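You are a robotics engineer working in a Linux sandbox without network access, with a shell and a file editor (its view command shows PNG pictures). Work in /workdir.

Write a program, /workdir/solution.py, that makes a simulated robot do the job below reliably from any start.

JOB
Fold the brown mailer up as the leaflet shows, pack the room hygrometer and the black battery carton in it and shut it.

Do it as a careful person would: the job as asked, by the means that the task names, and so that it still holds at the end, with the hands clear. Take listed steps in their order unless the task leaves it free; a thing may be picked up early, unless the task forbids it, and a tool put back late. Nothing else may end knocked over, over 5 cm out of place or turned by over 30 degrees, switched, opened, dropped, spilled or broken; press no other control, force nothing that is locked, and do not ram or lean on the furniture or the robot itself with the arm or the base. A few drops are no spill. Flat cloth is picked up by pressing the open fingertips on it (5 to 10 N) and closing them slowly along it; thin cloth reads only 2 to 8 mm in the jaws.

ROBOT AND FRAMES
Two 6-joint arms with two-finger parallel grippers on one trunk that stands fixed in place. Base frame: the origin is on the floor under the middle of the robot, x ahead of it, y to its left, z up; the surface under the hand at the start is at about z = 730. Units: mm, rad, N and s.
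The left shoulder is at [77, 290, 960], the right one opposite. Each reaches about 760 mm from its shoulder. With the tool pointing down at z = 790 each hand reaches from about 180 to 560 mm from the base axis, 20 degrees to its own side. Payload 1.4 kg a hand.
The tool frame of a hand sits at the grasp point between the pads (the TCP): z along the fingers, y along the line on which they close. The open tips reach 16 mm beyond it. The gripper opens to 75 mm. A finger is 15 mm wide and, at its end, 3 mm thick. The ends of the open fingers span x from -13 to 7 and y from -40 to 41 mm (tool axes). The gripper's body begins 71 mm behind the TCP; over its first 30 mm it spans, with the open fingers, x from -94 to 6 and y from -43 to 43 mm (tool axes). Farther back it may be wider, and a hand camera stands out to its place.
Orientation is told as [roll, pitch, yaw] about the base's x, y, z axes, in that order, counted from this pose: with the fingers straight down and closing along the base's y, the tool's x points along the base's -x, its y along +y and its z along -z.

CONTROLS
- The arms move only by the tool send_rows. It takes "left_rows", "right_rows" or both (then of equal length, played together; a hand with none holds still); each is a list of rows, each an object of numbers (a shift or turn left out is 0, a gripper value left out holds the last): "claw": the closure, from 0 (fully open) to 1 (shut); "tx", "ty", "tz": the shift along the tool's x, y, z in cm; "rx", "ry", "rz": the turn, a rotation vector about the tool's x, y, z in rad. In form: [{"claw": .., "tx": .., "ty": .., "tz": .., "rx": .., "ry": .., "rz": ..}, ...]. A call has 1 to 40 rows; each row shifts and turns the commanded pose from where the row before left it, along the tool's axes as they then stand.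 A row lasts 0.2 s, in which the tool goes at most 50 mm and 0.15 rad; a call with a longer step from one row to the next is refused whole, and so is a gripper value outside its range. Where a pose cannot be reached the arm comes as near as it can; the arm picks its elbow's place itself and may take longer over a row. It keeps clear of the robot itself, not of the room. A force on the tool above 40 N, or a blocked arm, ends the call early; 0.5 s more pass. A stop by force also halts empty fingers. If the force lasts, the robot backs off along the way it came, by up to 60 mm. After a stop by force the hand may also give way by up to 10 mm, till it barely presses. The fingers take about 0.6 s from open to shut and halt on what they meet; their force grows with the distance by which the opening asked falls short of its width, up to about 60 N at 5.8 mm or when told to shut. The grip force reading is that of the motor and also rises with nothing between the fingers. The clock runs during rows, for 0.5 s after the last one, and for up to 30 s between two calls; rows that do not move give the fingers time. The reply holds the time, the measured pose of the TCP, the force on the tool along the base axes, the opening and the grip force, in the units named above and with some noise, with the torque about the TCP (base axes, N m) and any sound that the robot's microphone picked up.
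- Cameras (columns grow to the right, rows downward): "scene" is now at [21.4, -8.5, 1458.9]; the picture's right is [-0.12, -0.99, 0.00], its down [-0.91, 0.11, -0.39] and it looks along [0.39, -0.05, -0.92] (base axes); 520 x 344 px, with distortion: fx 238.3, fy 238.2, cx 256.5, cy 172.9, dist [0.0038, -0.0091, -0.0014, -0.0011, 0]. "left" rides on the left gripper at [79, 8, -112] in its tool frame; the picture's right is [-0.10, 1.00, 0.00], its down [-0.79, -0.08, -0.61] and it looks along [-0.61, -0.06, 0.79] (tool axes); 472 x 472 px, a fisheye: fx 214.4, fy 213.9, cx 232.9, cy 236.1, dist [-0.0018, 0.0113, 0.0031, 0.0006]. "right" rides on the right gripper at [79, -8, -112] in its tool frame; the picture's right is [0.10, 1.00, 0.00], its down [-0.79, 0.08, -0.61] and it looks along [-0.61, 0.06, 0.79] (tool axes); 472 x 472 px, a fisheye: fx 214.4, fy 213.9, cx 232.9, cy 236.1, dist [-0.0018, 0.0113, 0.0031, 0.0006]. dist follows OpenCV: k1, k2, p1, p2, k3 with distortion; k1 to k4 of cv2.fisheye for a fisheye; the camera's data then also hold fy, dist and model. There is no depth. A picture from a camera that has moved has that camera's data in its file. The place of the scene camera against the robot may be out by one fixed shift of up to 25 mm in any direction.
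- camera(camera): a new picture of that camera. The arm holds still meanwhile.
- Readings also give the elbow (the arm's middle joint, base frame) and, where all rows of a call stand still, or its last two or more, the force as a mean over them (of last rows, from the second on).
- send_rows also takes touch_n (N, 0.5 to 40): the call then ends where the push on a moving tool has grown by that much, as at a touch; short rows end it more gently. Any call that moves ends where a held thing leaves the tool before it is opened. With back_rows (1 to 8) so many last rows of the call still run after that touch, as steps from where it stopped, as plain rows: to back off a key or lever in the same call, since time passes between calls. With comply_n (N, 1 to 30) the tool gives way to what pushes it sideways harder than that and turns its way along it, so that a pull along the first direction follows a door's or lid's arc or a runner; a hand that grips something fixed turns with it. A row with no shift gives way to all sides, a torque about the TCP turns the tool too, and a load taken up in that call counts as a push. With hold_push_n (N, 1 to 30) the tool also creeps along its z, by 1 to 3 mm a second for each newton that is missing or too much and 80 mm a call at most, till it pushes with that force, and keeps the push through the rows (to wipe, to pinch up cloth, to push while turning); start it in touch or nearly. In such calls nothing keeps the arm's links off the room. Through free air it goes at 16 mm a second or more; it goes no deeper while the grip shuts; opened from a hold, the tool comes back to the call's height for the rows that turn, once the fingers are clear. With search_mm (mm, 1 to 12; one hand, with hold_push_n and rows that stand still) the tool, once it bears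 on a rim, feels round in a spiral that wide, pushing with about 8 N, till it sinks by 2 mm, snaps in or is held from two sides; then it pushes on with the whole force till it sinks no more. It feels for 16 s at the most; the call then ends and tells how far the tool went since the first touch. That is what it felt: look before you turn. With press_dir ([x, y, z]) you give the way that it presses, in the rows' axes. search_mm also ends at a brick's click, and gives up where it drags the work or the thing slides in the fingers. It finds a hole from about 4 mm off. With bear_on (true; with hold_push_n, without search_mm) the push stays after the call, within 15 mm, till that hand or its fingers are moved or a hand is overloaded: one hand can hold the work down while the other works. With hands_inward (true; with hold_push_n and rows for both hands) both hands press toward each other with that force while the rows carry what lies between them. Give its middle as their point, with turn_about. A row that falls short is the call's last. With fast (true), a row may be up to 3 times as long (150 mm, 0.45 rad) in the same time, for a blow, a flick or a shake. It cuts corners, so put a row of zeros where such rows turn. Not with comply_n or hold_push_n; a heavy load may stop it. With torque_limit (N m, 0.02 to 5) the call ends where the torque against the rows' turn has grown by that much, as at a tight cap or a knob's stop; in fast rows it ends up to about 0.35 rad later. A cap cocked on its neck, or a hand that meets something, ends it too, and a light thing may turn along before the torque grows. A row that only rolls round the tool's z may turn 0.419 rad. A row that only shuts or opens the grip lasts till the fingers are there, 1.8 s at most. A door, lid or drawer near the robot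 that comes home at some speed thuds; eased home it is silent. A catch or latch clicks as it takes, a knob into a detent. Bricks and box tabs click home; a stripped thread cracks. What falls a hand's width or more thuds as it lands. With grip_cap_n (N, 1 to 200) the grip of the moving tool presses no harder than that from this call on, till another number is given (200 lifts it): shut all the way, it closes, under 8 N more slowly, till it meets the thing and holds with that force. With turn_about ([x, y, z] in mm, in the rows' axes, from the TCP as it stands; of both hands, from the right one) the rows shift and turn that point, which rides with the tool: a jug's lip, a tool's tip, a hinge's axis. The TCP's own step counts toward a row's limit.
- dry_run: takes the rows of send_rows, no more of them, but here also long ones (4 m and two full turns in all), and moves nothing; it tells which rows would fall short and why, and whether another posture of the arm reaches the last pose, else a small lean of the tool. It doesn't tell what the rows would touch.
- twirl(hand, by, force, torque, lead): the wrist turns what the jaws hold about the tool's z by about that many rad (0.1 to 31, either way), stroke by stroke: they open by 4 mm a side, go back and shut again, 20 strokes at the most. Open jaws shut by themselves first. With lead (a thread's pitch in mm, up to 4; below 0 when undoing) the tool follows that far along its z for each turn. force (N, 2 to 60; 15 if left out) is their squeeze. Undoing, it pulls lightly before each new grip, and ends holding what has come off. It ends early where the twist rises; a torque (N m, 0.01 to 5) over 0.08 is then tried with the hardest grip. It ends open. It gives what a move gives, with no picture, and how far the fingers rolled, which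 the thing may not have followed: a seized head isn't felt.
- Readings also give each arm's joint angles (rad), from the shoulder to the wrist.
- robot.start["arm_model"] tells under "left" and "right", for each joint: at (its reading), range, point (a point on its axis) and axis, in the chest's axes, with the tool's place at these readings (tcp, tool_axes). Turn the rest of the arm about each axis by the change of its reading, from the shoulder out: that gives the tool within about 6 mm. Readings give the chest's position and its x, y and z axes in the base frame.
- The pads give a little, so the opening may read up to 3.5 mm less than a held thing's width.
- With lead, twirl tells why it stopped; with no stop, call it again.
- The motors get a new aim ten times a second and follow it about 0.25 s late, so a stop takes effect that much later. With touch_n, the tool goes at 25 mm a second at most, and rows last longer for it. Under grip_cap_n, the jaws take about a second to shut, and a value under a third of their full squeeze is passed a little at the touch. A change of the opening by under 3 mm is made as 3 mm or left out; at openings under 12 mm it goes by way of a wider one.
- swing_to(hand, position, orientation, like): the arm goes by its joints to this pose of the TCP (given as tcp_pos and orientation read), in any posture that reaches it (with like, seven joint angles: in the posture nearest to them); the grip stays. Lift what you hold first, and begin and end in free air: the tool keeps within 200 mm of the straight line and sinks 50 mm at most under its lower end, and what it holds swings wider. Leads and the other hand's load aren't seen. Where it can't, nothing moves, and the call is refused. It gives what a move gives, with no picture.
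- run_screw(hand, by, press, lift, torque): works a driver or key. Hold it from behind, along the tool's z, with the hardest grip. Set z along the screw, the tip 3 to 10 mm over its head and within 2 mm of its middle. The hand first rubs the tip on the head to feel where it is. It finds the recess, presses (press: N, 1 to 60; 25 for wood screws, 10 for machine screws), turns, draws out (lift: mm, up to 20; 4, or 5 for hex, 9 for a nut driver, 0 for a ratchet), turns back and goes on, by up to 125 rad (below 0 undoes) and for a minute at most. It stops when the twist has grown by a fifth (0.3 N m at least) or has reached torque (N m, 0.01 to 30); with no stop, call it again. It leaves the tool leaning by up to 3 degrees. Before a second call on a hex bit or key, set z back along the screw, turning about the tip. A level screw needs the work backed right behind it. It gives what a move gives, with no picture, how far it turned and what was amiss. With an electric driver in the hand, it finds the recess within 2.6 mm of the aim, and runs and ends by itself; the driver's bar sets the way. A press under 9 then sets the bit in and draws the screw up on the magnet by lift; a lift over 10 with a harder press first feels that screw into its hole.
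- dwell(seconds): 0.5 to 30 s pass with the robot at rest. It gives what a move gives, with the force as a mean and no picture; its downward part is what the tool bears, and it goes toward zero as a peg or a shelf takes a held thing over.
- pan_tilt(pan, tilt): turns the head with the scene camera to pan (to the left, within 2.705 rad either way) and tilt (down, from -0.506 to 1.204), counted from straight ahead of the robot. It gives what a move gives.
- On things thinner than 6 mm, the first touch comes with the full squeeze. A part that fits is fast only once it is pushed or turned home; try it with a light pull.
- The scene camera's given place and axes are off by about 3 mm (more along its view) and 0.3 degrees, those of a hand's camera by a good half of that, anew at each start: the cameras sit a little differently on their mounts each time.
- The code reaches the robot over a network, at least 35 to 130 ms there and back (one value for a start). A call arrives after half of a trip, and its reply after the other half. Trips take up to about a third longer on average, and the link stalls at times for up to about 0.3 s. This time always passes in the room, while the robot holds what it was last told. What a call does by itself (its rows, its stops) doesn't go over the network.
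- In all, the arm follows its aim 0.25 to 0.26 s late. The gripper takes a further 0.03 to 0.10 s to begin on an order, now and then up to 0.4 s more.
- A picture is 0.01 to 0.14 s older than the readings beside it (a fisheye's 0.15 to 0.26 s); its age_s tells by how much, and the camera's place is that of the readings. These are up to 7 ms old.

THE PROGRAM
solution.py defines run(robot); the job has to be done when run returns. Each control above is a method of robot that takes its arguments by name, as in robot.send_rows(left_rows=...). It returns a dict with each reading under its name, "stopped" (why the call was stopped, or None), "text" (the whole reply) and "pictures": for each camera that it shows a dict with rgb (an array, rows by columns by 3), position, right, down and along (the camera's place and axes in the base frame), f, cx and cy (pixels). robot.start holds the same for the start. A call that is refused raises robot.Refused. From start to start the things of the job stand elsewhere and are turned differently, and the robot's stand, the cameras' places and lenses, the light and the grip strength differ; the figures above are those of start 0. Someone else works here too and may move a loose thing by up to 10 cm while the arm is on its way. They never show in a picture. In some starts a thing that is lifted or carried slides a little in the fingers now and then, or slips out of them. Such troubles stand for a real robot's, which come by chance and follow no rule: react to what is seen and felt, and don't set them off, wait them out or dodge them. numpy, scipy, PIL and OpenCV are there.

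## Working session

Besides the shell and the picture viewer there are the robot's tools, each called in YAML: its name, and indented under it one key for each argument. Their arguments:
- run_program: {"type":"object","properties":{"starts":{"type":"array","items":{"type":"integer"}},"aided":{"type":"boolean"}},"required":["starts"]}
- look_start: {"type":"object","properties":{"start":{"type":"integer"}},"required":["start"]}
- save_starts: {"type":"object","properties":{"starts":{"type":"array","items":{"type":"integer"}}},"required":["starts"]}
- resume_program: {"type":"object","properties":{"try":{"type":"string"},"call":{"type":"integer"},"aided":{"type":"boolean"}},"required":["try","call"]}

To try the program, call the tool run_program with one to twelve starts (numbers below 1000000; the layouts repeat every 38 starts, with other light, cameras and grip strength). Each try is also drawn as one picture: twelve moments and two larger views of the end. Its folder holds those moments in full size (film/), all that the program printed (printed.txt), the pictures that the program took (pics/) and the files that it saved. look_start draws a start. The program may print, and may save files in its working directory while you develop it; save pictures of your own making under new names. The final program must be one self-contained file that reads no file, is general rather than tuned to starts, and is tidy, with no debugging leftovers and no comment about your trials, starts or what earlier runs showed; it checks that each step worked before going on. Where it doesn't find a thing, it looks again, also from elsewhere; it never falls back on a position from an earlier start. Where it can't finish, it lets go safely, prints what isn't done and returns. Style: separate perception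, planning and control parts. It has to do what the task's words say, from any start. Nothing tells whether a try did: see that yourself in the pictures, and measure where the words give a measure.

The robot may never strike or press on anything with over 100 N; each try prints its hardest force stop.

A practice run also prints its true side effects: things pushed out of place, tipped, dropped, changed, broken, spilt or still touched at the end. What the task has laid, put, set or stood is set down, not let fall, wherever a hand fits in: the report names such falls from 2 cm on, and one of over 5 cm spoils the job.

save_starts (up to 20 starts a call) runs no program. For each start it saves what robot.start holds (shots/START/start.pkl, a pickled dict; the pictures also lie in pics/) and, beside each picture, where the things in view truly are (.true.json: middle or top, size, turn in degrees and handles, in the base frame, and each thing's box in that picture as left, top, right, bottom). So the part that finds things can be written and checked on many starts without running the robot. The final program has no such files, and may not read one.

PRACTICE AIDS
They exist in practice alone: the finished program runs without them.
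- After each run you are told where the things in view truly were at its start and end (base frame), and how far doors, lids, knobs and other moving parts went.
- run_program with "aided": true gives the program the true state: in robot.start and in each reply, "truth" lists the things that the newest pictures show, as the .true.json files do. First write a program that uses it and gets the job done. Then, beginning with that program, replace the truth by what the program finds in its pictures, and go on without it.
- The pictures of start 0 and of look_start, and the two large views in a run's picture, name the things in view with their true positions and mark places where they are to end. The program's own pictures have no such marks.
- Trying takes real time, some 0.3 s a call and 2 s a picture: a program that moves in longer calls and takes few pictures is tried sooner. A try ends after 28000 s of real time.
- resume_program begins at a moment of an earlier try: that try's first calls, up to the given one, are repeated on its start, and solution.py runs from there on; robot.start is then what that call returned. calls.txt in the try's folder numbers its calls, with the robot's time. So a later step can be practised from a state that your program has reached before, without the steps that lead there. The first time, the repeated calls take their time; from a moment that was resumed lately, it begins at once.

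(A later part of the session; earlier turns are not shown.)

View /workdir/view/a.jpg

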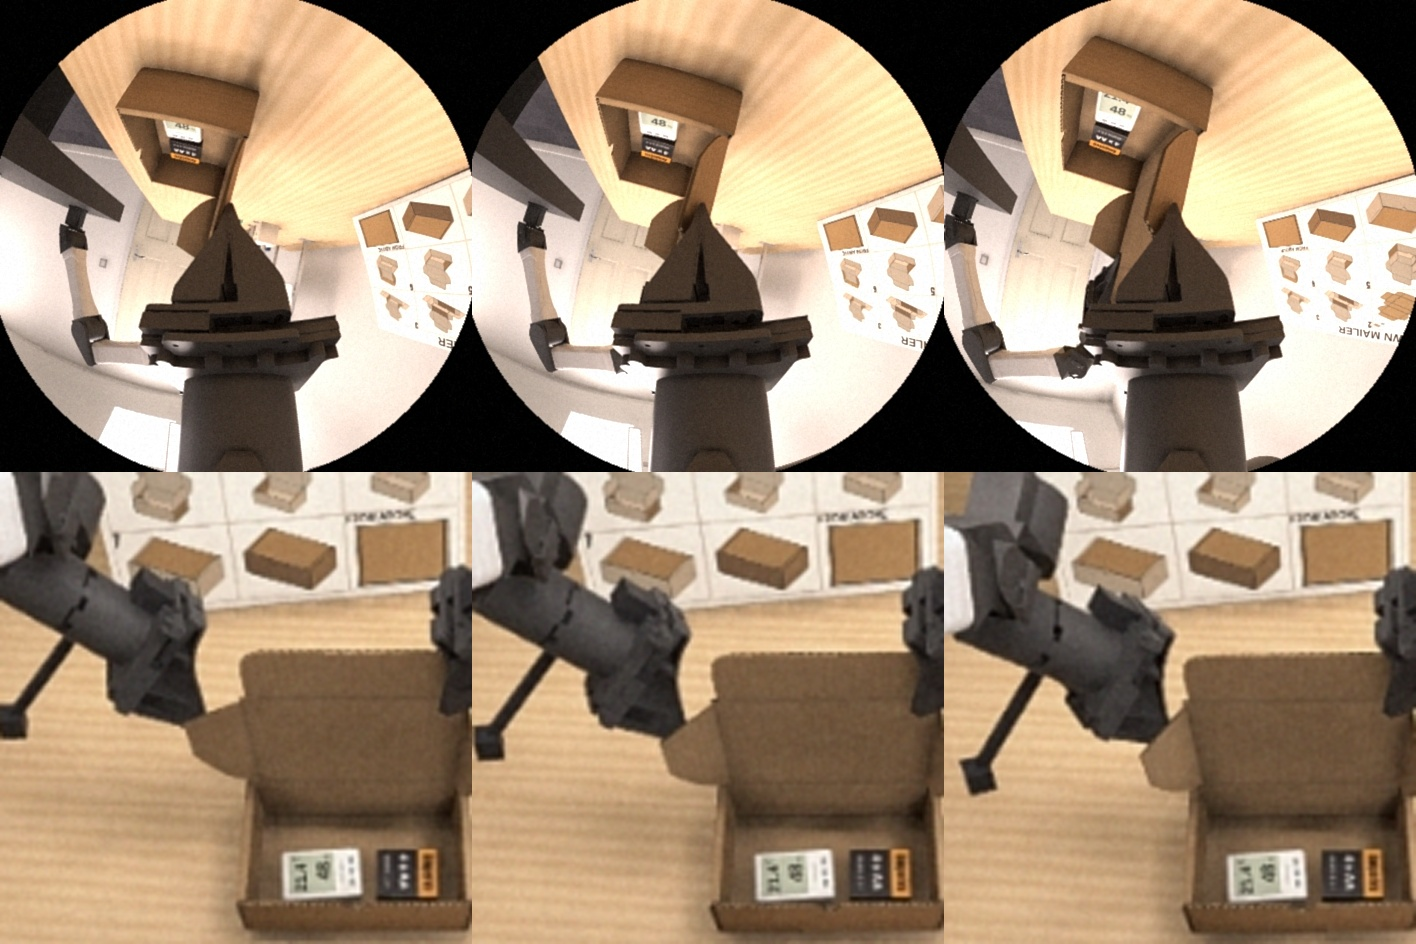

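```bash
cd /workdir; wc -l src/*.py; cat src/f_steps.py
```

```text
   171 src/a_geometry.py
   402 src/b_fit.py
   144 src/c_find.py
   382 src/d_plan.py
   171 src/dev.py
   279 src/e_control.py
   601 src/f_steps.py
   201 src/g_job.py
  2351 total
from e_control import *

# ============================================================================================
# Control: the single moves of the job
# ============================================================================================


def grip(rig, hand, thinnest=0.6, thickest=4.5):
    """Shuts the jaws with their full force and checks that they hold card. The gripper ignores small
    changes, so it goes by way of other forces, and at last by way of opening."""
    for caps in ((40,), (7, 40), (), (7, 40)):
        if rig.gap(hand) < thinnest or rig.gap(hand) < thickest and rig.squeeze(hand) > 0.8 * rig.strength:
            break
        if not caps:
            rig.move(hand, Key(gap=thickest + 5, rows=2))
        for cap in caps if rig.gap(hand) < thickest else ():
            rig.move(hand, Key(gap=0), rest=2, grip_cap_n=cap)
        rig.move(hand, Key(gap=0), rest=3, grip_cap_n=200)
    if not thinnest < rig.gap(hand) < thickest:
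        raise Trouble(f"the {hand} hand missed its grip")


def grip_lightly(rig, hand):
    """Shuts the jaws so gently that card can slide in them."""
    for _ in range(4):
        rig.move(hand, Key(gap=0), rest=8, grip_cap_n=6)
        if rig.squeeze(hand) < 16:
            return
        rig.move(hand, Key(gap=14, rows=2))
    raise Trouble(f"the {hand} hand grips too hard")


def let_go(rig, hand, by=70, gap=40):
    p, axes = rig.aim(hand)
    rig.move(hand, Key(force=NO_FORCE), Key(gap=gap, rows=3), Key(p - axes[:, 2] * by), Key(gap=OPEN, rows=2),
             grip_cap_n=200)


def withdraw(rig, hand):
    """Frees a hand from wherever it is and parks it, by whichever moves work."""
    def release():
        if rig.laden == hand and rig.gap(hand) > 30:
            p = rig.aim(hand, TIP)[0]
            clear = set_down_key(hand, 0, p[2]).p if abs(p[0]) < HALF_LENGTH else at(hand, max(190, abs(p[0])), *p[1:])
            rig.move(hand, Key(clear, tip=TIP))
            set_down(rig, hand, clear)
        let_go(rig, hand, 60, min(OPEN, rig.gap(hand) + (14 if rig.laden == hand else 40)))

    def rise():
        p = rig.aim(hand, TIP)[0]
        rig.move(hand, Key(p + max(20, 110 - p[2]) * UP, force=NO_FORCE, tip=TIP))

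    away = norm(read_pose(rig.reply, hand)[0] - PARKED[hand]) > 60
    for step in [release, rise, lambda: rig.park(hand)] * int(away) + [lambda: rig.home(hand)]:
        try:
            step()
        except (Trouble, rig.robot.Refused):
            continue
    rig.laden = None if rig.laden == hand else rig.laden


def fold_choices(name):
    """The ways in which a fold may lie; a side wall counts as one."""
    if name[1:] != "o":
        return [{name: angle} for angle in (0, 15, 32, 50, 70, 89)]
    states = (0, 0, 0), (20, 5, 5), (45, 20, 20), (50, 48, 50), (70, 60, 70), (90, 82, 98)
    return [dict(zip((name, name[0] + "t", name[0] + "i"), angles)) for angles in states]


def overlook(rig, hand, x, y):
    """Holds a hand's camera high over a spot of the table."""
    box = rig.belief.axes
    rig.move(hand, hover(box.T @ (vec(x, y, 940) - rig.belief.origin), box.T @ TOOL_DOWN, np.zeros(3)), rest=2)


def take_stock(rig, names):
    """Finds the box again and measures these folds afresh, from above."""
    def doubt(name):
        rig.belief.expect(8, **{fold: rig.belief.folds[fold] for fold in fold_choices(name)[0]})

    for name in names:
        doubt(name)
    rig.search()
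    for hand, side in SIDE.items():
        overlook(rig, hand, 300, np.clip(rig.belief.place[1] + 110 * side, -200, 200))
        picture = rig.picture(hand)
        for name in names:
            if name[0] != OTHER[hand][0]:
                doubt(name)
                rig.look(hand, [{}, *fold_choices(name)], picture)
        rig.park(hand)


def measure(rig, hand, name, *angles):
    """The angle of a fold, which should lie near one of these."""
    rig.belief.expect(7, **{name: angles[0]})
    rig.see(hand, [{name: angle} for angle in angles])
    return rig.belief.folds[name]


def drag(rig, grips, place):
    """Slides the flat blank to a place, between two fingertips that stand on the table at its rim."""
    belief, down = rig.belief, -6 * UP
    nooks = {hand: nook for hand, (nook, _) in grips.items()}
    starts = {hand: nook.spot - 20 * nook.way for hand, nook in nooks.items()}
    squeeze = {hand: 3 * unit(nooks[OTHER[hand]].spot - nook.spot) for hand, nook in nooks.items()}
    before = belief.place
    rig.play({hand: [hover(starts[hand] + 70 * UP, axes)] for hand, (_, axes) in grips.items()})
    for hand in SIDE:
        rig.see(hand)
    if norm(belief.place - before) > 25:
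        return
    rig.play({hand: [Key(start + 12 * UP, gap=0), Key(start, rows=2), Key(force=down)] for hand, start in starts.items()}, rest=2)
    spots = {hand: nook.spot + rig.where(hand)[0][2] * UP for hand, nook in nooks.items()}
    with suppress(Trouble):
        rig.play({hand: [Key(spots[hand], force=down + squeeze[hand] + 1.5 * nook.way, rows=5),
                         *slide_keys(belief, place, spots[hand], axes, down + squeeze[hand], 3.4)]
                  for hand, (nook, axes) in grips.items()}, rest=2)
        lags = {hand: (rig.aim(hand)[0] - rig.where(hand)[0]) * vec(1, 1, 0) for hand in SIDE}
        if max(map(norm, lags.values())) > 8:
            rig.play({hand: [Key(rig.aim(hand)[0] + lag, pace=8)] for hand, lag in lags.items()}, rest=2)
    belief.move_to(place, 10, 4)
    ends = {hand: rig.where(hand)[0] * vec(1, 1, 0) - 7 * nook.way for hand, nook in nooks.items()}
    rig.play({hand: [Key(end, force=-2 * UP, rows=3), Key(end + 70 * UP, force=NO_FORCE), Key(gap=OPEN, rows=2)]
              for hand, end in ends.items()})
    for hand in SIDE:
        rig.see(hand)


def carry(rig, hands, place):
    """Slides the box that these hands hold to a place."""
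    rig.play({hand: [Key(force=NO_FORCE, rows=2), *slide_keys(rig.belief, place, *rig.aim(hand)),
                     Key(force=rig.force(hand), rows=2)] for hand in hands}, rest=2)
    rig.belief.move_to(place, 6, 3)
    rig.see(hands[0])


def pinch_front(rig, hand):
    """One fingertip pins the blank at the front crease; the other takes the front wall's free edge
    and levers it up. The first time this only sets the crease; then the wall is gripped and raised."""
    u, angle, lean = -PINCH_U * SIDE[hand], rig.belief.folds["F"], -4
    edge, axes = front_point(u, WALL, angle) * vec(1, 1, 0), pinch_axes(hand, lean)
    gap = WALL * np.cos(rad(angle)) + 5

    def inner(gap):
        return finger(axes, gap, Y, 6)

    rig.approach(hand, hover(edge - 8 * Y + 30 * UP, axes, finger(axes, OPEN, -Y, 6)))
    rig.trim(hand, Key(edge - 8 * Y + 12 * UP, gap=gap, tip=finger(axes, gap, -Y, 6)))
    rig.move(hand, Key(edge - 8 * Y, rows=2), Key(force=-6 * UP, rows=2), Key(edge + 9 * Y, force=5 * Y - 6 * UP, rows=4),
             Key(force=5 * Y - 22 * UP), Key(force=-22 * UP, rows=1))
    while lean < 3 and rig.torque(hand)[0] < -0.1:
        lean += 0.6
        rig.move(hand, Key(axes=pinch_axes(hand, lean)))
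    rig.move(hand, Key(gap=0, rows=1), grip_cap_n=7)
    tip, leaning = inner(rig.gap(hand)), pinch_axes(hand, lean + 42)
    pivot = rig.aim(hand, tip)[0]
    rig.move(hand, Key(pivot, pinch_axes(hand, lean + 3), tip=tip, rows=2), rest=0)
    rig.move(hand, Key(pivot, pinch_axes(hand, lean + 10), rows=3), rest=0, grip_cap_n=17)
    rig.move(hand, Key(pivot, leaning, -18 * UP), rest=0)
    if angle < 9:
        rig.move(hand, Key(pivot, force=-12 * UP, gap=OPEN, tip=inner(OPEN), rows=2), Key(pivot + 20 * UP, force=NO_FORCE),
                 Key(pivot + 45 * UP, pinch_axes(hand, 5)), grip_cap_n=200)
        rig.belief.disturb(12, 2)
        return measure(rig, hand, "F", 12, 0, 24)
    depth = WALL * np.sin(rad(angle)) - 1

    def closing(gap):
        p = front_point(pivot[0], WALL - np.hypot(gap, depth), lean + 45 + deg(np.arctan2(depth, gap)), CARD / 2)
        return Key(p, leaning, -7 * UP, gap, inner(gap), rows=2)

    rig.move(hand, Key(force=-10 * UP, gap=54, tip=inner(54), rows=2))
    rig.move(hand, *map(closing, (42, 30, 20, 12, 6, 0)), rest=8, grip_cap_n=200)
    rig.move(hand, Key(front_point(u, WALL - depth, 105), pinch_axes(hand, 15)),
             Key(front_point(u, WALL - depth, 85), pinch_axes(hand, 0), -2 * UP), Key(gap=50, rows=2),
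             Key(front_point(u, 85, 90), force=NO_FORCE), Key(gap=OPEN, rows=1))
    rig.belief.disturb(12, 3)
    return measure(rig, hand, "F", 70, 50, 30, 10)


def hold_front(rig, hand):
    v = front_point(0, WALL / 2, rig.belief.folds["F"])[1]
    above = front_grip(hand, v, 95)
    rig.approach(hand, hover(above.p, above.axes))
    rig.trim(hand, Key(front_grip(hand, v).p, gap=60))
    rig.move(hand, Key(front_grip(hand).p, gap=0, rows=5), rest=3, grip_cap_n=200)
    grip(rig, hand)
    rig.move(hand, Key(force=-8 * UP))
    rig.belief.expect(4, F=89)
    rig.belief.disturb(3, 1)


def leave_front(rig, hand):
    p = rig.aim(hand)[0]
    rig.move(hand, Key(force=NO_FORCE), Key(p - 8 * Y, gap=50, rows=3), Key(p - 10 * Y + 70 * UP), Key(gap=OPEN, rows=1))
    rig.belief.disturb(4, 1)
    measure(rig, hand, "F", 78, 70, 86)


def press_front(rig, hand):
    """One fingertip pins the bottom while the other bends the front wall in as far as it goes."""
    edge = front_point(0, WALL, rig.belief.folds["F"])
    v = min(-24, edge[1] + 74 - 0.27 * edge[2])

    def key(*how, back=0):
        return front_press_key(hand, v, *how, back=back)

    above = key(15, OPEN, back=55)
    rig.approach(hand, hover(above.p, above.axes, above.tip))
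    lean = next((lean for lean in (42, 39, 36, 33) if rig.reaches(hand, key(lean, 56))), 30)
    rig.trim(hand, key(15, OPEN, back=8), key(15, OPEN), key(15, OPEN, -16 * UP), key(30, 68, -18 * UP),
             key(lean, 56, 2 * Y - 20 * UP), rest=0)
    with suppress(Trouble):
        rig.move(hand, key(lean, 40, 4 * Y - 20 * UP), key(lean, 28, 5 * Y - 20 * UP),
                 key(lean, 0.42 * (v + HALF_WIDTH) - 3, 6 * Y - 20 * UP), rest=8, carrying=True)
    rig.move(hand, key(lean, 45, -14 * UP), key(25, 70, -12 * UP), key(10, OPEN, -8 * UP), key(10, OPEN), key(5, OPEN, back=80))
    rig.belief.disturb(5, 2)
    return measure(rig, hand, "F", 78, 70, 86)


def tilted(rig, hand, angle, force):
    """The held box tilted about its bottom edge on this hand's side."""
    return turned(*rig.aim(hand), at(hand, HALF_LENGTH, 0, 0), about(-SIDE[hand] * Y, angle), -force * UP)


def reach_under(rig, hand, u, v, axes):
    """The other hand tilts the box while this hand's shut fingers slip under a flap, up to (u, v)."""
    holder = OTHER[hand]
    rig.approach(hand, hover(at(hand, u + 45, v, 55), axes))
    rig.trim(hand, Key(at(hand, u + 50, v, 45), gap=0, rows=3))
    level = Key(*rig.aim(holder), rig.force(holder))
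    rig.move(hand, Key(at(hand, u + 55, v, 22)), rest=0)
    rig.move(holder, tilted(rig, holder, 9, 3), rest=2)
    rig.move(hand, Key(at(hand, u + 30, v, 13)), Key(at(hand, u, v, 11)), rest=2)
    rig.move(holder, level)


def fold_front_ear(rig, hand):
    name, folds = hand[0] + "fe", rig.belief.folds
    first = min(folds[name], 90) - 20
    above = front_ear_key(hand, folds, first, height=110)
    rig.approach(hand, hover(above.p, above.axes))
    folds = rig.belief.folds
    rig.move(hand, Key(front_ear_key(hand, folds, first).p, gap=0))
    rig.move(hand, *(front_ear_key(hand, folds, angle, 1) for angle in np.linspace(first + 20, 168, 9)), rest=2)
    rig.move(hand, *(front_ear_key(hand, folds, angle) for angle in (142, 116, 90, 64)))
    rig.move(hand, Key(rig.aim(hand)[0] + at(hand, 15, 0, 80)), Key(gap=OPEN, rows=2))
    return measure(rig, hand, name, 90, 60, 30, 0)


def fold_back_ear(rig, hand):
    """Folds the ear while the back wall still lies flat."""
    name, folds = hand[0] + "be", rig.belief.folds
    start = back_ear_key(hand, folds, max(25, folds[name] - 20))
    if folds[name] < 30:
        reach_under(rig, hand, 143, HALF_WIDTH + 25, start.axes)
    else:
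        rig.approach(hand, hover(start.p + at(hand, 45, 0, 40), start.axes))
        rig.trim(hand, Key(start.p + at(hand, 30, 0, 0), gap=0))
    rig.move(hand, start, *(back_ear_key(hand, folds, angle, 1.5) for angle in np.linspace(max(25, folds[name]), 168, 8)),
             back_ear_key(hand, folds, 168, 3), rest=2)
    rig.move(hand, *(back_ear_key(hand, folds, angle) for angle in (140, 115, 90, 65)), Key(at(hand, 135, 90, 100)),
             Key(gap=OPEN, rows=2))
    return measure(rig, hand, name, 88, 60, 30, 0)


def hold_back_ear(rig, hand):
    def above(lean):
        key = back_ear_grip(hand, rig.belief.folds, lean)
        return hover(key.p + 42 * UP, key.axes, key.tip)

    leans = max(-12, rig.belief.folds["B"] - 55) + np.arange(0, 30, 2)
    lean = next((lean for lean in leans if rig.reaches(hand, above(lean), 0.1)), leans[-1])
    rig.approach(hand, above(lean))
    folds, name = rig.belief.folds, hand[0] + "be"
    rig.trim(hand, Key(back_ear_grip(hand, folds, lean).p, gap=50),
             Key(back_ear_grip(hand, {**folds, name: 90}, lean).p, gap=10, rows=4))
    grip(rig, hand)
    rig.move(hand, Key(force=-8 * UP))
    rig.belief.expect(4, **{name: 91})


def turn_back(rig, hand):
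    """Raises the back wall by its held ear, as far toward the front wall's angle as the arm can go."""
    angle, last, keys = rig.belief.folds["B"], rig.belief.folds["F"], []
    for goal in np.linspace(angle, last, int(abs(last - angle) / 5) + 2)[1:]:
        key = back_key(rig, hand, goal)
        key.tip = rig.arms[hand].tip
        if goal > angle + 50 or ease(rig.belief, rig.belief.place, hand, key) < 10:
            break
        keys.append((goal, key))
    if not keys:
        raise Trouble("the back wall is out of reach")
    rig.move(hand, *(key for _, key in keys), rest=2)
    rig.belief.expect(4, B=keys[-1][0])
    rig.belief.disturb(5, 2)


def back_key(rig, hand, angle):
    """The hand that holds a back ear, once it has turned the back wall to this angle."""
    return turned(*rig.aim(hand), HALF_WIDTH * Y, about(X, angle - rig.belief.folds["B"]))


def look_along(rig, hand, guesses=({},)):
    view = side_view(hand)
    rig.approach(hand, view, Key(view.p, view.axes, tip=TIP, pace=35), guesses=guesses)


def match_back(rig, hand):
    """Leans the held back wall a little farther out than the front wall, watched by the other hand's
    camera: in the clamp the front ear creeps, and so falls behind."""
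    rig.belief.expect(3, F=rig.belief.folds["F"])
    look_along(rig, OTHER[hand])
    for _ in range(3):
        angle = rig.belief.folds["F"] - rig.ear_creep
        if abs(angle - rig.belief.folds["B"]) > 1.5:
            rig.move(hand, back_key(rig, hand, angle), rest=2)
            measure(rig, OTHER[hand], "B", angle)


def clamp_ears(rig, hand):
    """Takes both ears of one side in one grip and draws them down till the front and the back wall
    stand, so that the other hand can let go. Returns the hand's height for upright walls."""
    holder, axes = OTHER[hand], sided(hand, 0, 0, 22)
    match_back(rig, holder)
    rig.approach(hand, hover(at(hand, 105, 0, 18) - 85 * axes[:, 2], axes))
    drop, lag = EAR_LEVER * (UPRIGHT - 1 - rig.belief.folds["B"]), rig.belief.folds["F"] - rig.belief.folds["B"]
    rig.trim(hand, Key(at(hand, 105, 0, 7 + drop), gap=30), rest=2)
    rig.trim(hand)
    grip_lightly(rig, hand)
    low, upright = rig.where(hand)[0] - drop * UP, back_key(rig, holder, UPRIGHT - 1)
    rig.play({hand: [Key(low, force=-5 * UP, rows=4)], holder: [Key(upright.p, upright.axes, rows=4)]}, rest=2)
    for _ in range(3):
        if rig.where(hand)[0][2] - low[2] > 1.5:
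            rig.follow(hand, Key(), rest=2)
    grip(rig, hand, thickest=7)
    rig.move(hand, Key(force=-8 * UP))
    let_go(rig, holder)
    rig.belief.expect(4, F=UPRIGHT, B=UPRIGHT)
    look_along(rig, holder, [{}, {"B": 70}, {"B": 48}, {"F": 78}])
    front, back = rig.belief.folds["F"], rig.belief.folds["B"]
    if min(front, back) < 82:
        raise Trouble("the walls slipped in the grip")
    if abs(front - back) > 4:
        rig.ear_creep = lag + back - front
        raise Trouble("the walls stand unevenly in the grip")
    return rig.height(hand) + EAR_LEVER * ((front + back) / 2 - UPRIGHT)


def set_height(rig, hand, height):
    """Brings the hand that clamps the ears to a height, against their spring."""
    rig.move(hand, Key(rig.where(hand)[0] + (height - rig.height(hand)) * UP, force=-5 * UP), rest=2)
    for _ in range(5):
        miss = height - rig.height(hand)
        if abs(miss) > 0.8:
            rig.move(hand, Key(rig.aim(hand)[0] + miss * UP), rest=2)


def roll_wall(rig, hand):
    """Rolls a side wall over the ears while the other hand holds the box down."""
    holder = OTHER[hand]
    reach_under(rig, hand, 215, -8, roll_key(hand, 0).axes)
    level = Key(*rig.aim(holder), rig.force(holder))
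    rig.move(holder, tilted(rig, holder, -3, 10))
    for angles in ((20, 40, 60), (80, 100, 120), (140, 155, 170), (185, 200), (215, 230), (245, 260)):
        rig.move(hand, *(roll_key(hand, angle) for angle in angles))
        rig.belief.expect(5, **rolled_folds(hand, angles[-1]))
    rig.move(holder, level)


def seat_wall(rig, hand, clamp_height=None):
    """Squeezes the rolled wall flat and presses it down until its tabs click into the bottom.
    It only goes down while the front and the back wall stand upright."""
    clicks = rig.clicks
    rig.move(hand, Key(at(hand, 100, -8, 18), wall_grip(hand).axes, NO_FORCE, 28, TIP, rows=2))
    for change in (0, -1.5, 1.5, 0):
        if clamp_height:
            set_height(rig, OTHER[hand], clamp_height + change)
        for _ in range(4):
            rig.move(hand, Key(force=NO_FORCE), Key(gap=22, rows=2), wall_grip(hand, z=18), Key(gap=0, rows=4), rest=3, grip_cap_n=200)
            if rig.gap(hand) < 10.5:
                break
        rig.move(hand, Key(rig.where(hand)[0]), rest=3, grip_cap_n=7)
        if rig.squeeze(hand) > 20:
            rig.move(hand, Key(gap=14, rows=2), Key(gap=0), rest=5, grip_cap_n=9)
        for force in (8, 14, 19):
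            if rig.clicks == clicks:
                rig.move(hand, Key(force=-force * UP), rest=3)
        if rig.clicks > clicks:
            rig.belief.expect(3, **{hand[0] + "o": 90, hand[0] + "t": 82, hand[0] + "i": 98})
            return
    raise Trouble(f"the {hand} wall did not click in")


def hold_wall(rig, hand):
    key = wall_grip(hand)
    rig.approach(hand, hover(key.p - 95 * key.axes[:, 2], key.axes))
    rig.trim(hand, Key(key.p, gap=36), Key(gap=0, rows=3), rest=3, grip_cap_n=200)
    grip(rig, hand, 5, 12)
    rig.move(hand, Key(force=-8 * UP))


def leave_wall(rig, hand):
    rig.move(hand, Key(force=NO_FORCE), Key(gap=40, rows=4), wall_grip(hand, z=110), Key(gap=OPEN), rest=2, grip_cap_n=200)
    rig.belief.disturb(3, 1)
    rig.see(hand)


def spot_item(rig, name, item, near=None, floor=0.0):
    """Looks for an item with a camera, on the whole table or near a spot (x, y, yaw)."""
    height, picture = floor + item.size[2], rig.picture(name)
    if near is None:
        corner, cell, shape = (*WHOLE_TABLE[0][:2], height), *WHOLE_TABLE[1:]
    else:
        corner, cell, shape = (*(near[:2] - 150), height), 2, (150, 150)
    top = rig.top_view(name, picture, corner, cell, shape)
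    spot = item.find(top, range(-180, 180, 10))
    return spot if spot is None else item.find(top, spot[2] + np.arange(-8, 9, 2))


def find_item(rig, item):
    """Looks for an item from the head, then from the hands over the box and the table."""
    for pan in (0, 0.3, -0.3):
        rig.robot.pan_tilt(pan=pan, tilt=1.1)
        spot = spot_item(rig, "scene", item)
        if spot is not None:
            return spot
    for y in (rig.belief.place[1], 230, -230, 400, -400):
        hand = "left" if y > 0 else "right"
        overlook(rig, hand, 300, y)
        spot = spot_item(rig, hand, item, vec(400, y, 0))
        rig.park(hand)
        if spot is not None:
            return spot
    raise Trouble(f"the {item.name} was not found")


def in_box_frame(belief, spot):
    return vec(*(belief.axes.T @ (vec(*spot[:2], TABLE_Z) - belief.origin))[:2], spot[2] - belief.place[2])


def pick(rig, hand, item, spot):
    """Picks an item up from a spot on the table. Returns the hand's outward lean."""
    target = in_box_frame(rig.belief, spot)
    spin, out, width = grasp_choice(rig.belief, hand, item, target)

    def above(height):
        return hover(vec(*target[:2], height), grasp_axes(hand, target[2] + spin, out))

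    for height in (90, 40, 40, 40):
        rig.move(hand, above(height))
        rig.trim(hand)
        seen = spot_item(rig, hand, item, spot)
        if seen is None or norm((seen - spot)[:2]) > 30 or abs(wrapped(seen[2] - spot[2])) > 30:
            raise Trouble(f"the {item.name} is not where it was")
        spot, target = seen, in_box_frame(rig.belief, seen)
        if height < 50 and norm((rig.where(hand)[0] - target)[:2]) < 7:
            break
    rig.move(hand, above(30), Key(above(2).p, pace=10), Key(force=-4 * UP), rest=2)
    floor = vec(*target[:2], rig.where(hand)[0][2])
    if floor[2] > 12:
        raise Trouble(f"a finger came down on the {item.name}")
    rig.move(hand, Key(floor + 2 * UP, force=NO_FORCE))
    rig.move(hand, Key(gap=0), rest=6, grip_cap_n=12)
    rig.laden = hand
    rig.move(hand, Key(floor + 35 * UP, pace=10), carrying=True)
    if abs(rig.gap(hand) - width) > 6:
        raise Trouble(f"the {item.name} was missed")
    return out


def put_in(rig, hand, item, out):
    """Carries the held item low over the table, lifts it over the side wall and sets it down."""
    above, p = set_down_key(hand, out, 84, item.size[1]), rig.aim(hand)[0]
    p = p + rig.belief.axes.T @ X * max(0, 320 - (rig.belief.origin + rig.belief.axes @ p)[0])
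    rig.move(hand, Key(p), Key(p, above.axes, swing=True), Key(at(hand, 200, above.p[1], 35)),
             Key(at(hand, 175, above.p[1], 84)), carrying=True)
    rig.look(hand)
    rig.trim(hand, above, carrying=True)
    set_down(rig, hand, above.p)
    rig.move(hand, above, Key(gap=OPEN), grip_cap_n=200)


def set_down(rig, hand, above):
    """Lowers the held item till it stands, then loosens the jaws."""
    floor = above * vec(1, 1, 0)
    rig.move(hand, Key(floor + 20 * UP), Key(floor + 4 * UP, pace=8), Key(force=-4 * UP), rest=2, carrying=True)
    rig.move(hand, Key(rig.where(hand)[0], force=NO_FORCE), Key(gap=rig.gap(hand) + 12, rows=3), rest=2)
    rig.laden = None


def nudge(rig, hand, item, spot):
    """Slides an item that lies in the box away from the walls, under the shut fingertips."""
    start = vec(*np.clip(spot[:2], (-80, -42), (80, 42)), CARD + item.size[2])
    way, axes = set_down_key(hand, 0, 0, item.size[1]).p - vec(*spot[:2], 0), sided(hand, 90, 5)
    rig.approach(hand, Key(start + 75 * UP), hover(at(hand, 220, -10, 110), axes))
    rig.trim(hand, Key(gap=0, rows=3), Key(start + 8 * UP), Key(start, pace=4), Key(force=-4 * UP),
             Key(start + way, force=2 * unit(way) - 4 * UP, pace=5), rest=3)
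    rig.move(hand, Key(force=NO_FORCE), Key(start + way + 75 * UP), Key(gap=OPEN))


def hold_lid(rig, hand):
    key = lid_grip(hand, rig.belief.folds)
    rig.approach(hand, hover(key.p - 105 * key.axes[:, 2], key.axes))
    rig.trim(hand, lid_grip(hand, rig.belief.folds), Key(gap=0, rows=4), rest=2, grip_cap_n=200)
    grip(rig, hand)
    rig.move(hand, Key(force=-10 * UP))


def fold_wing(rig, hand):
    """Folds a wing right onto the lid, which the other hand holds; it springs back to square."""
    name = hand[0] + "w"
    first = min(rig.belief.folds[name], 90) - 25
    start = wing_key(hand, rig.belief.folds, first)
    rig.approach(hand, hover(start.p - 70 * start.axes[:, 2], start.axes))
    folds = rig.belief.folds
    rig.trim(hand, Key(gap=0, rows=3), wing_key(hand, folds, first))
    force = 4.0
    for angles in np.linspace(first + 25, 170, 12).reshape(6, 2):
        rig.move(hand, *(wing_key(hand, folds, angle, force) for angle in angles))
        lag = (rig.aim(hand)[0] - rig.where(hand)[0]) @ unit(rig.force(hand))
        force = np.clip(force + 0.15 * lag, 3, 11)
    rig.move(hand, wing_key(hand, folds, 170, force + 2), rest=2)
    rig.move(hand, *(wing_key(hand, folds, angle) for angle in (140, 115, 90, 65)), Key(at(hand, 150, 10, 210)),
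             Key(gap=OPEN, rows=2))
    rig.belief.disturb(3, 2)
    rig.belief.expect(3, L=folds["L"] + 2)
    return measure(rig, hand, name, 92, 70, 48, 24, 0)


def hold_wing(rig, hand):
    """Holds the box and its lid by a wing."""
    rig.approach(hand, wing_hover(hand, rig.belief.folds), wing_hover(hand, rig.belief.folds, 110))
    rig.trim(hand, Key(wing_grip(hand, rig.belief.folds).p, gap=40), Key(gap=0, rows=4), rest=2, grip_cap_n=200)
    grip(rig, hand)
    rig.move(hand, Key(force=-8 * UP))
    rig.belief.expect(3, **{hand[0] + "w": 91})
    rig.belief.disturb(3, 2)


def leave_wing(rig, hand):
    folds = rig.belief.folds
    rig.move(hand, Key(force=NO_FORCE), Key(gap=50, rows=4), Key(wing_hover(hand, folds).p), Key(wing_hover(hand, folds, 150).p))
    rig.park(hand)


def lid_angle(belief):
    return belief.folds["L"] + belief.folds["B"] - 90


def crease_tuck(rig, hand):
    """Takes the tuck flap by its faces and bends it forward, while the other hand holds the box."""
    def key(tuck, gap=0.0):
        return crease_key(hand, lid_angle(rig.belief), tuck, gap)

    first = rig.belief.folds["T"]
    start = key(first, OPEN)
    rig.approach(hand, hover(start.p - 45 * start.axes[:, 2], start.axes, start.tip))
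    rig.trim(hand, key(first, 40), key(first, 20), key(first, 10), key(first), rest=3, grip_cap_n=200)
    grip(rig, hand)
    keys = [key(tuck) for tuck in range(int(first) + 6, 96, 6) if rig.reaches(hand, key(tuck))]
    rig.move(hand, *keys, rest=3)
    rig.move(hand, *keys[:5:-1])
    let_go(rig, hand)
    rig.belief.expect(8, T=42)


def wedge_tuck(rig, hand):
    """Presses the tuck flap under with one fingertip till the other finger backs the lid."""
    def landing(height):
        key = wedge_key(hand, lid_angle(rig.belief), rig.belief.folds["T"], 0, OPEN)
        return hover(key.p + height * UP, key.axes, key.tip)

    rig.approach(hand, landing(30), Key(rig.aim(hand)[0] + 45 * UP))
    lid, first = lid_angle(rig.belief), rig.belief.folds["T"]
    rig.trim(hand, Key(landing(0).p, pace=10))
    for share in (0.1, 0.2, 0.35, 0.5, 0.65, 0.8, 0.9, 1):
        tuck = first + share * (120 - first)
        rig.follow(hand, wedge_key(hand, lid, tuck, -12 * share, np.interp(tuck, (70, 120), (30, 0)),
                                   np.interp(share, (0, 0.3), (0, 3))))
    rig.follow(hand, wedge_key(hand, lid, 120, -12, 0, 3), rest=3)
    rig.belief.expect(5, L=lid, T=117)


def close_lid(rig, hand):
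    """Swings the wedged lid down till the tuck flap is behind the front wall, then presses it home."""
    rig.arms[hand].bias *= 0.4
    rig.move(hand, *(wedge_key(hand, lid, 120, lid - 26, 0, 2) for lid in (13, 20, 27, 34, 41, 48, 55, 62, 68, 74)), rest=2)
    axes, gap = rig.aim(hand)[1], rig.gap(hand)
    p = rig.aim(hand, finger(axes, gap, UP))[0]
    rig.move(hand, *(Key(p, about(X, lean) @ sided(hand, 90, 25), -3 * UP, gap + wider, finger(axes, gap + wider, UP), rows=2)
                     for lean, wider in ((42, 0), (35, 0), (28, 3), (21, 7), (14, 14), (8, 24))))
    rig.move(hand, Key(p * vec(1, 1, 0) - 4 * Y + 68 * UP, force=-5 * UP, pace=5), rest=2)
    rig.move(hand, Key(force=-12 * UP), rest=3)
    height = rig.where(hand)[0][2]
    rig.move(hand, Key(force=NO_FORCE), Key(vec(p[0], p[1], 150), gap=OPEN), rest=3)
    if height > 82:
        raise Trouble("the lid does not go down")
    rig.belief.disturb(10, 3)
    rig.belief.expect(5, T=90)
    return measure(rig, hand, "L", 90, 75, 55, 35)
```

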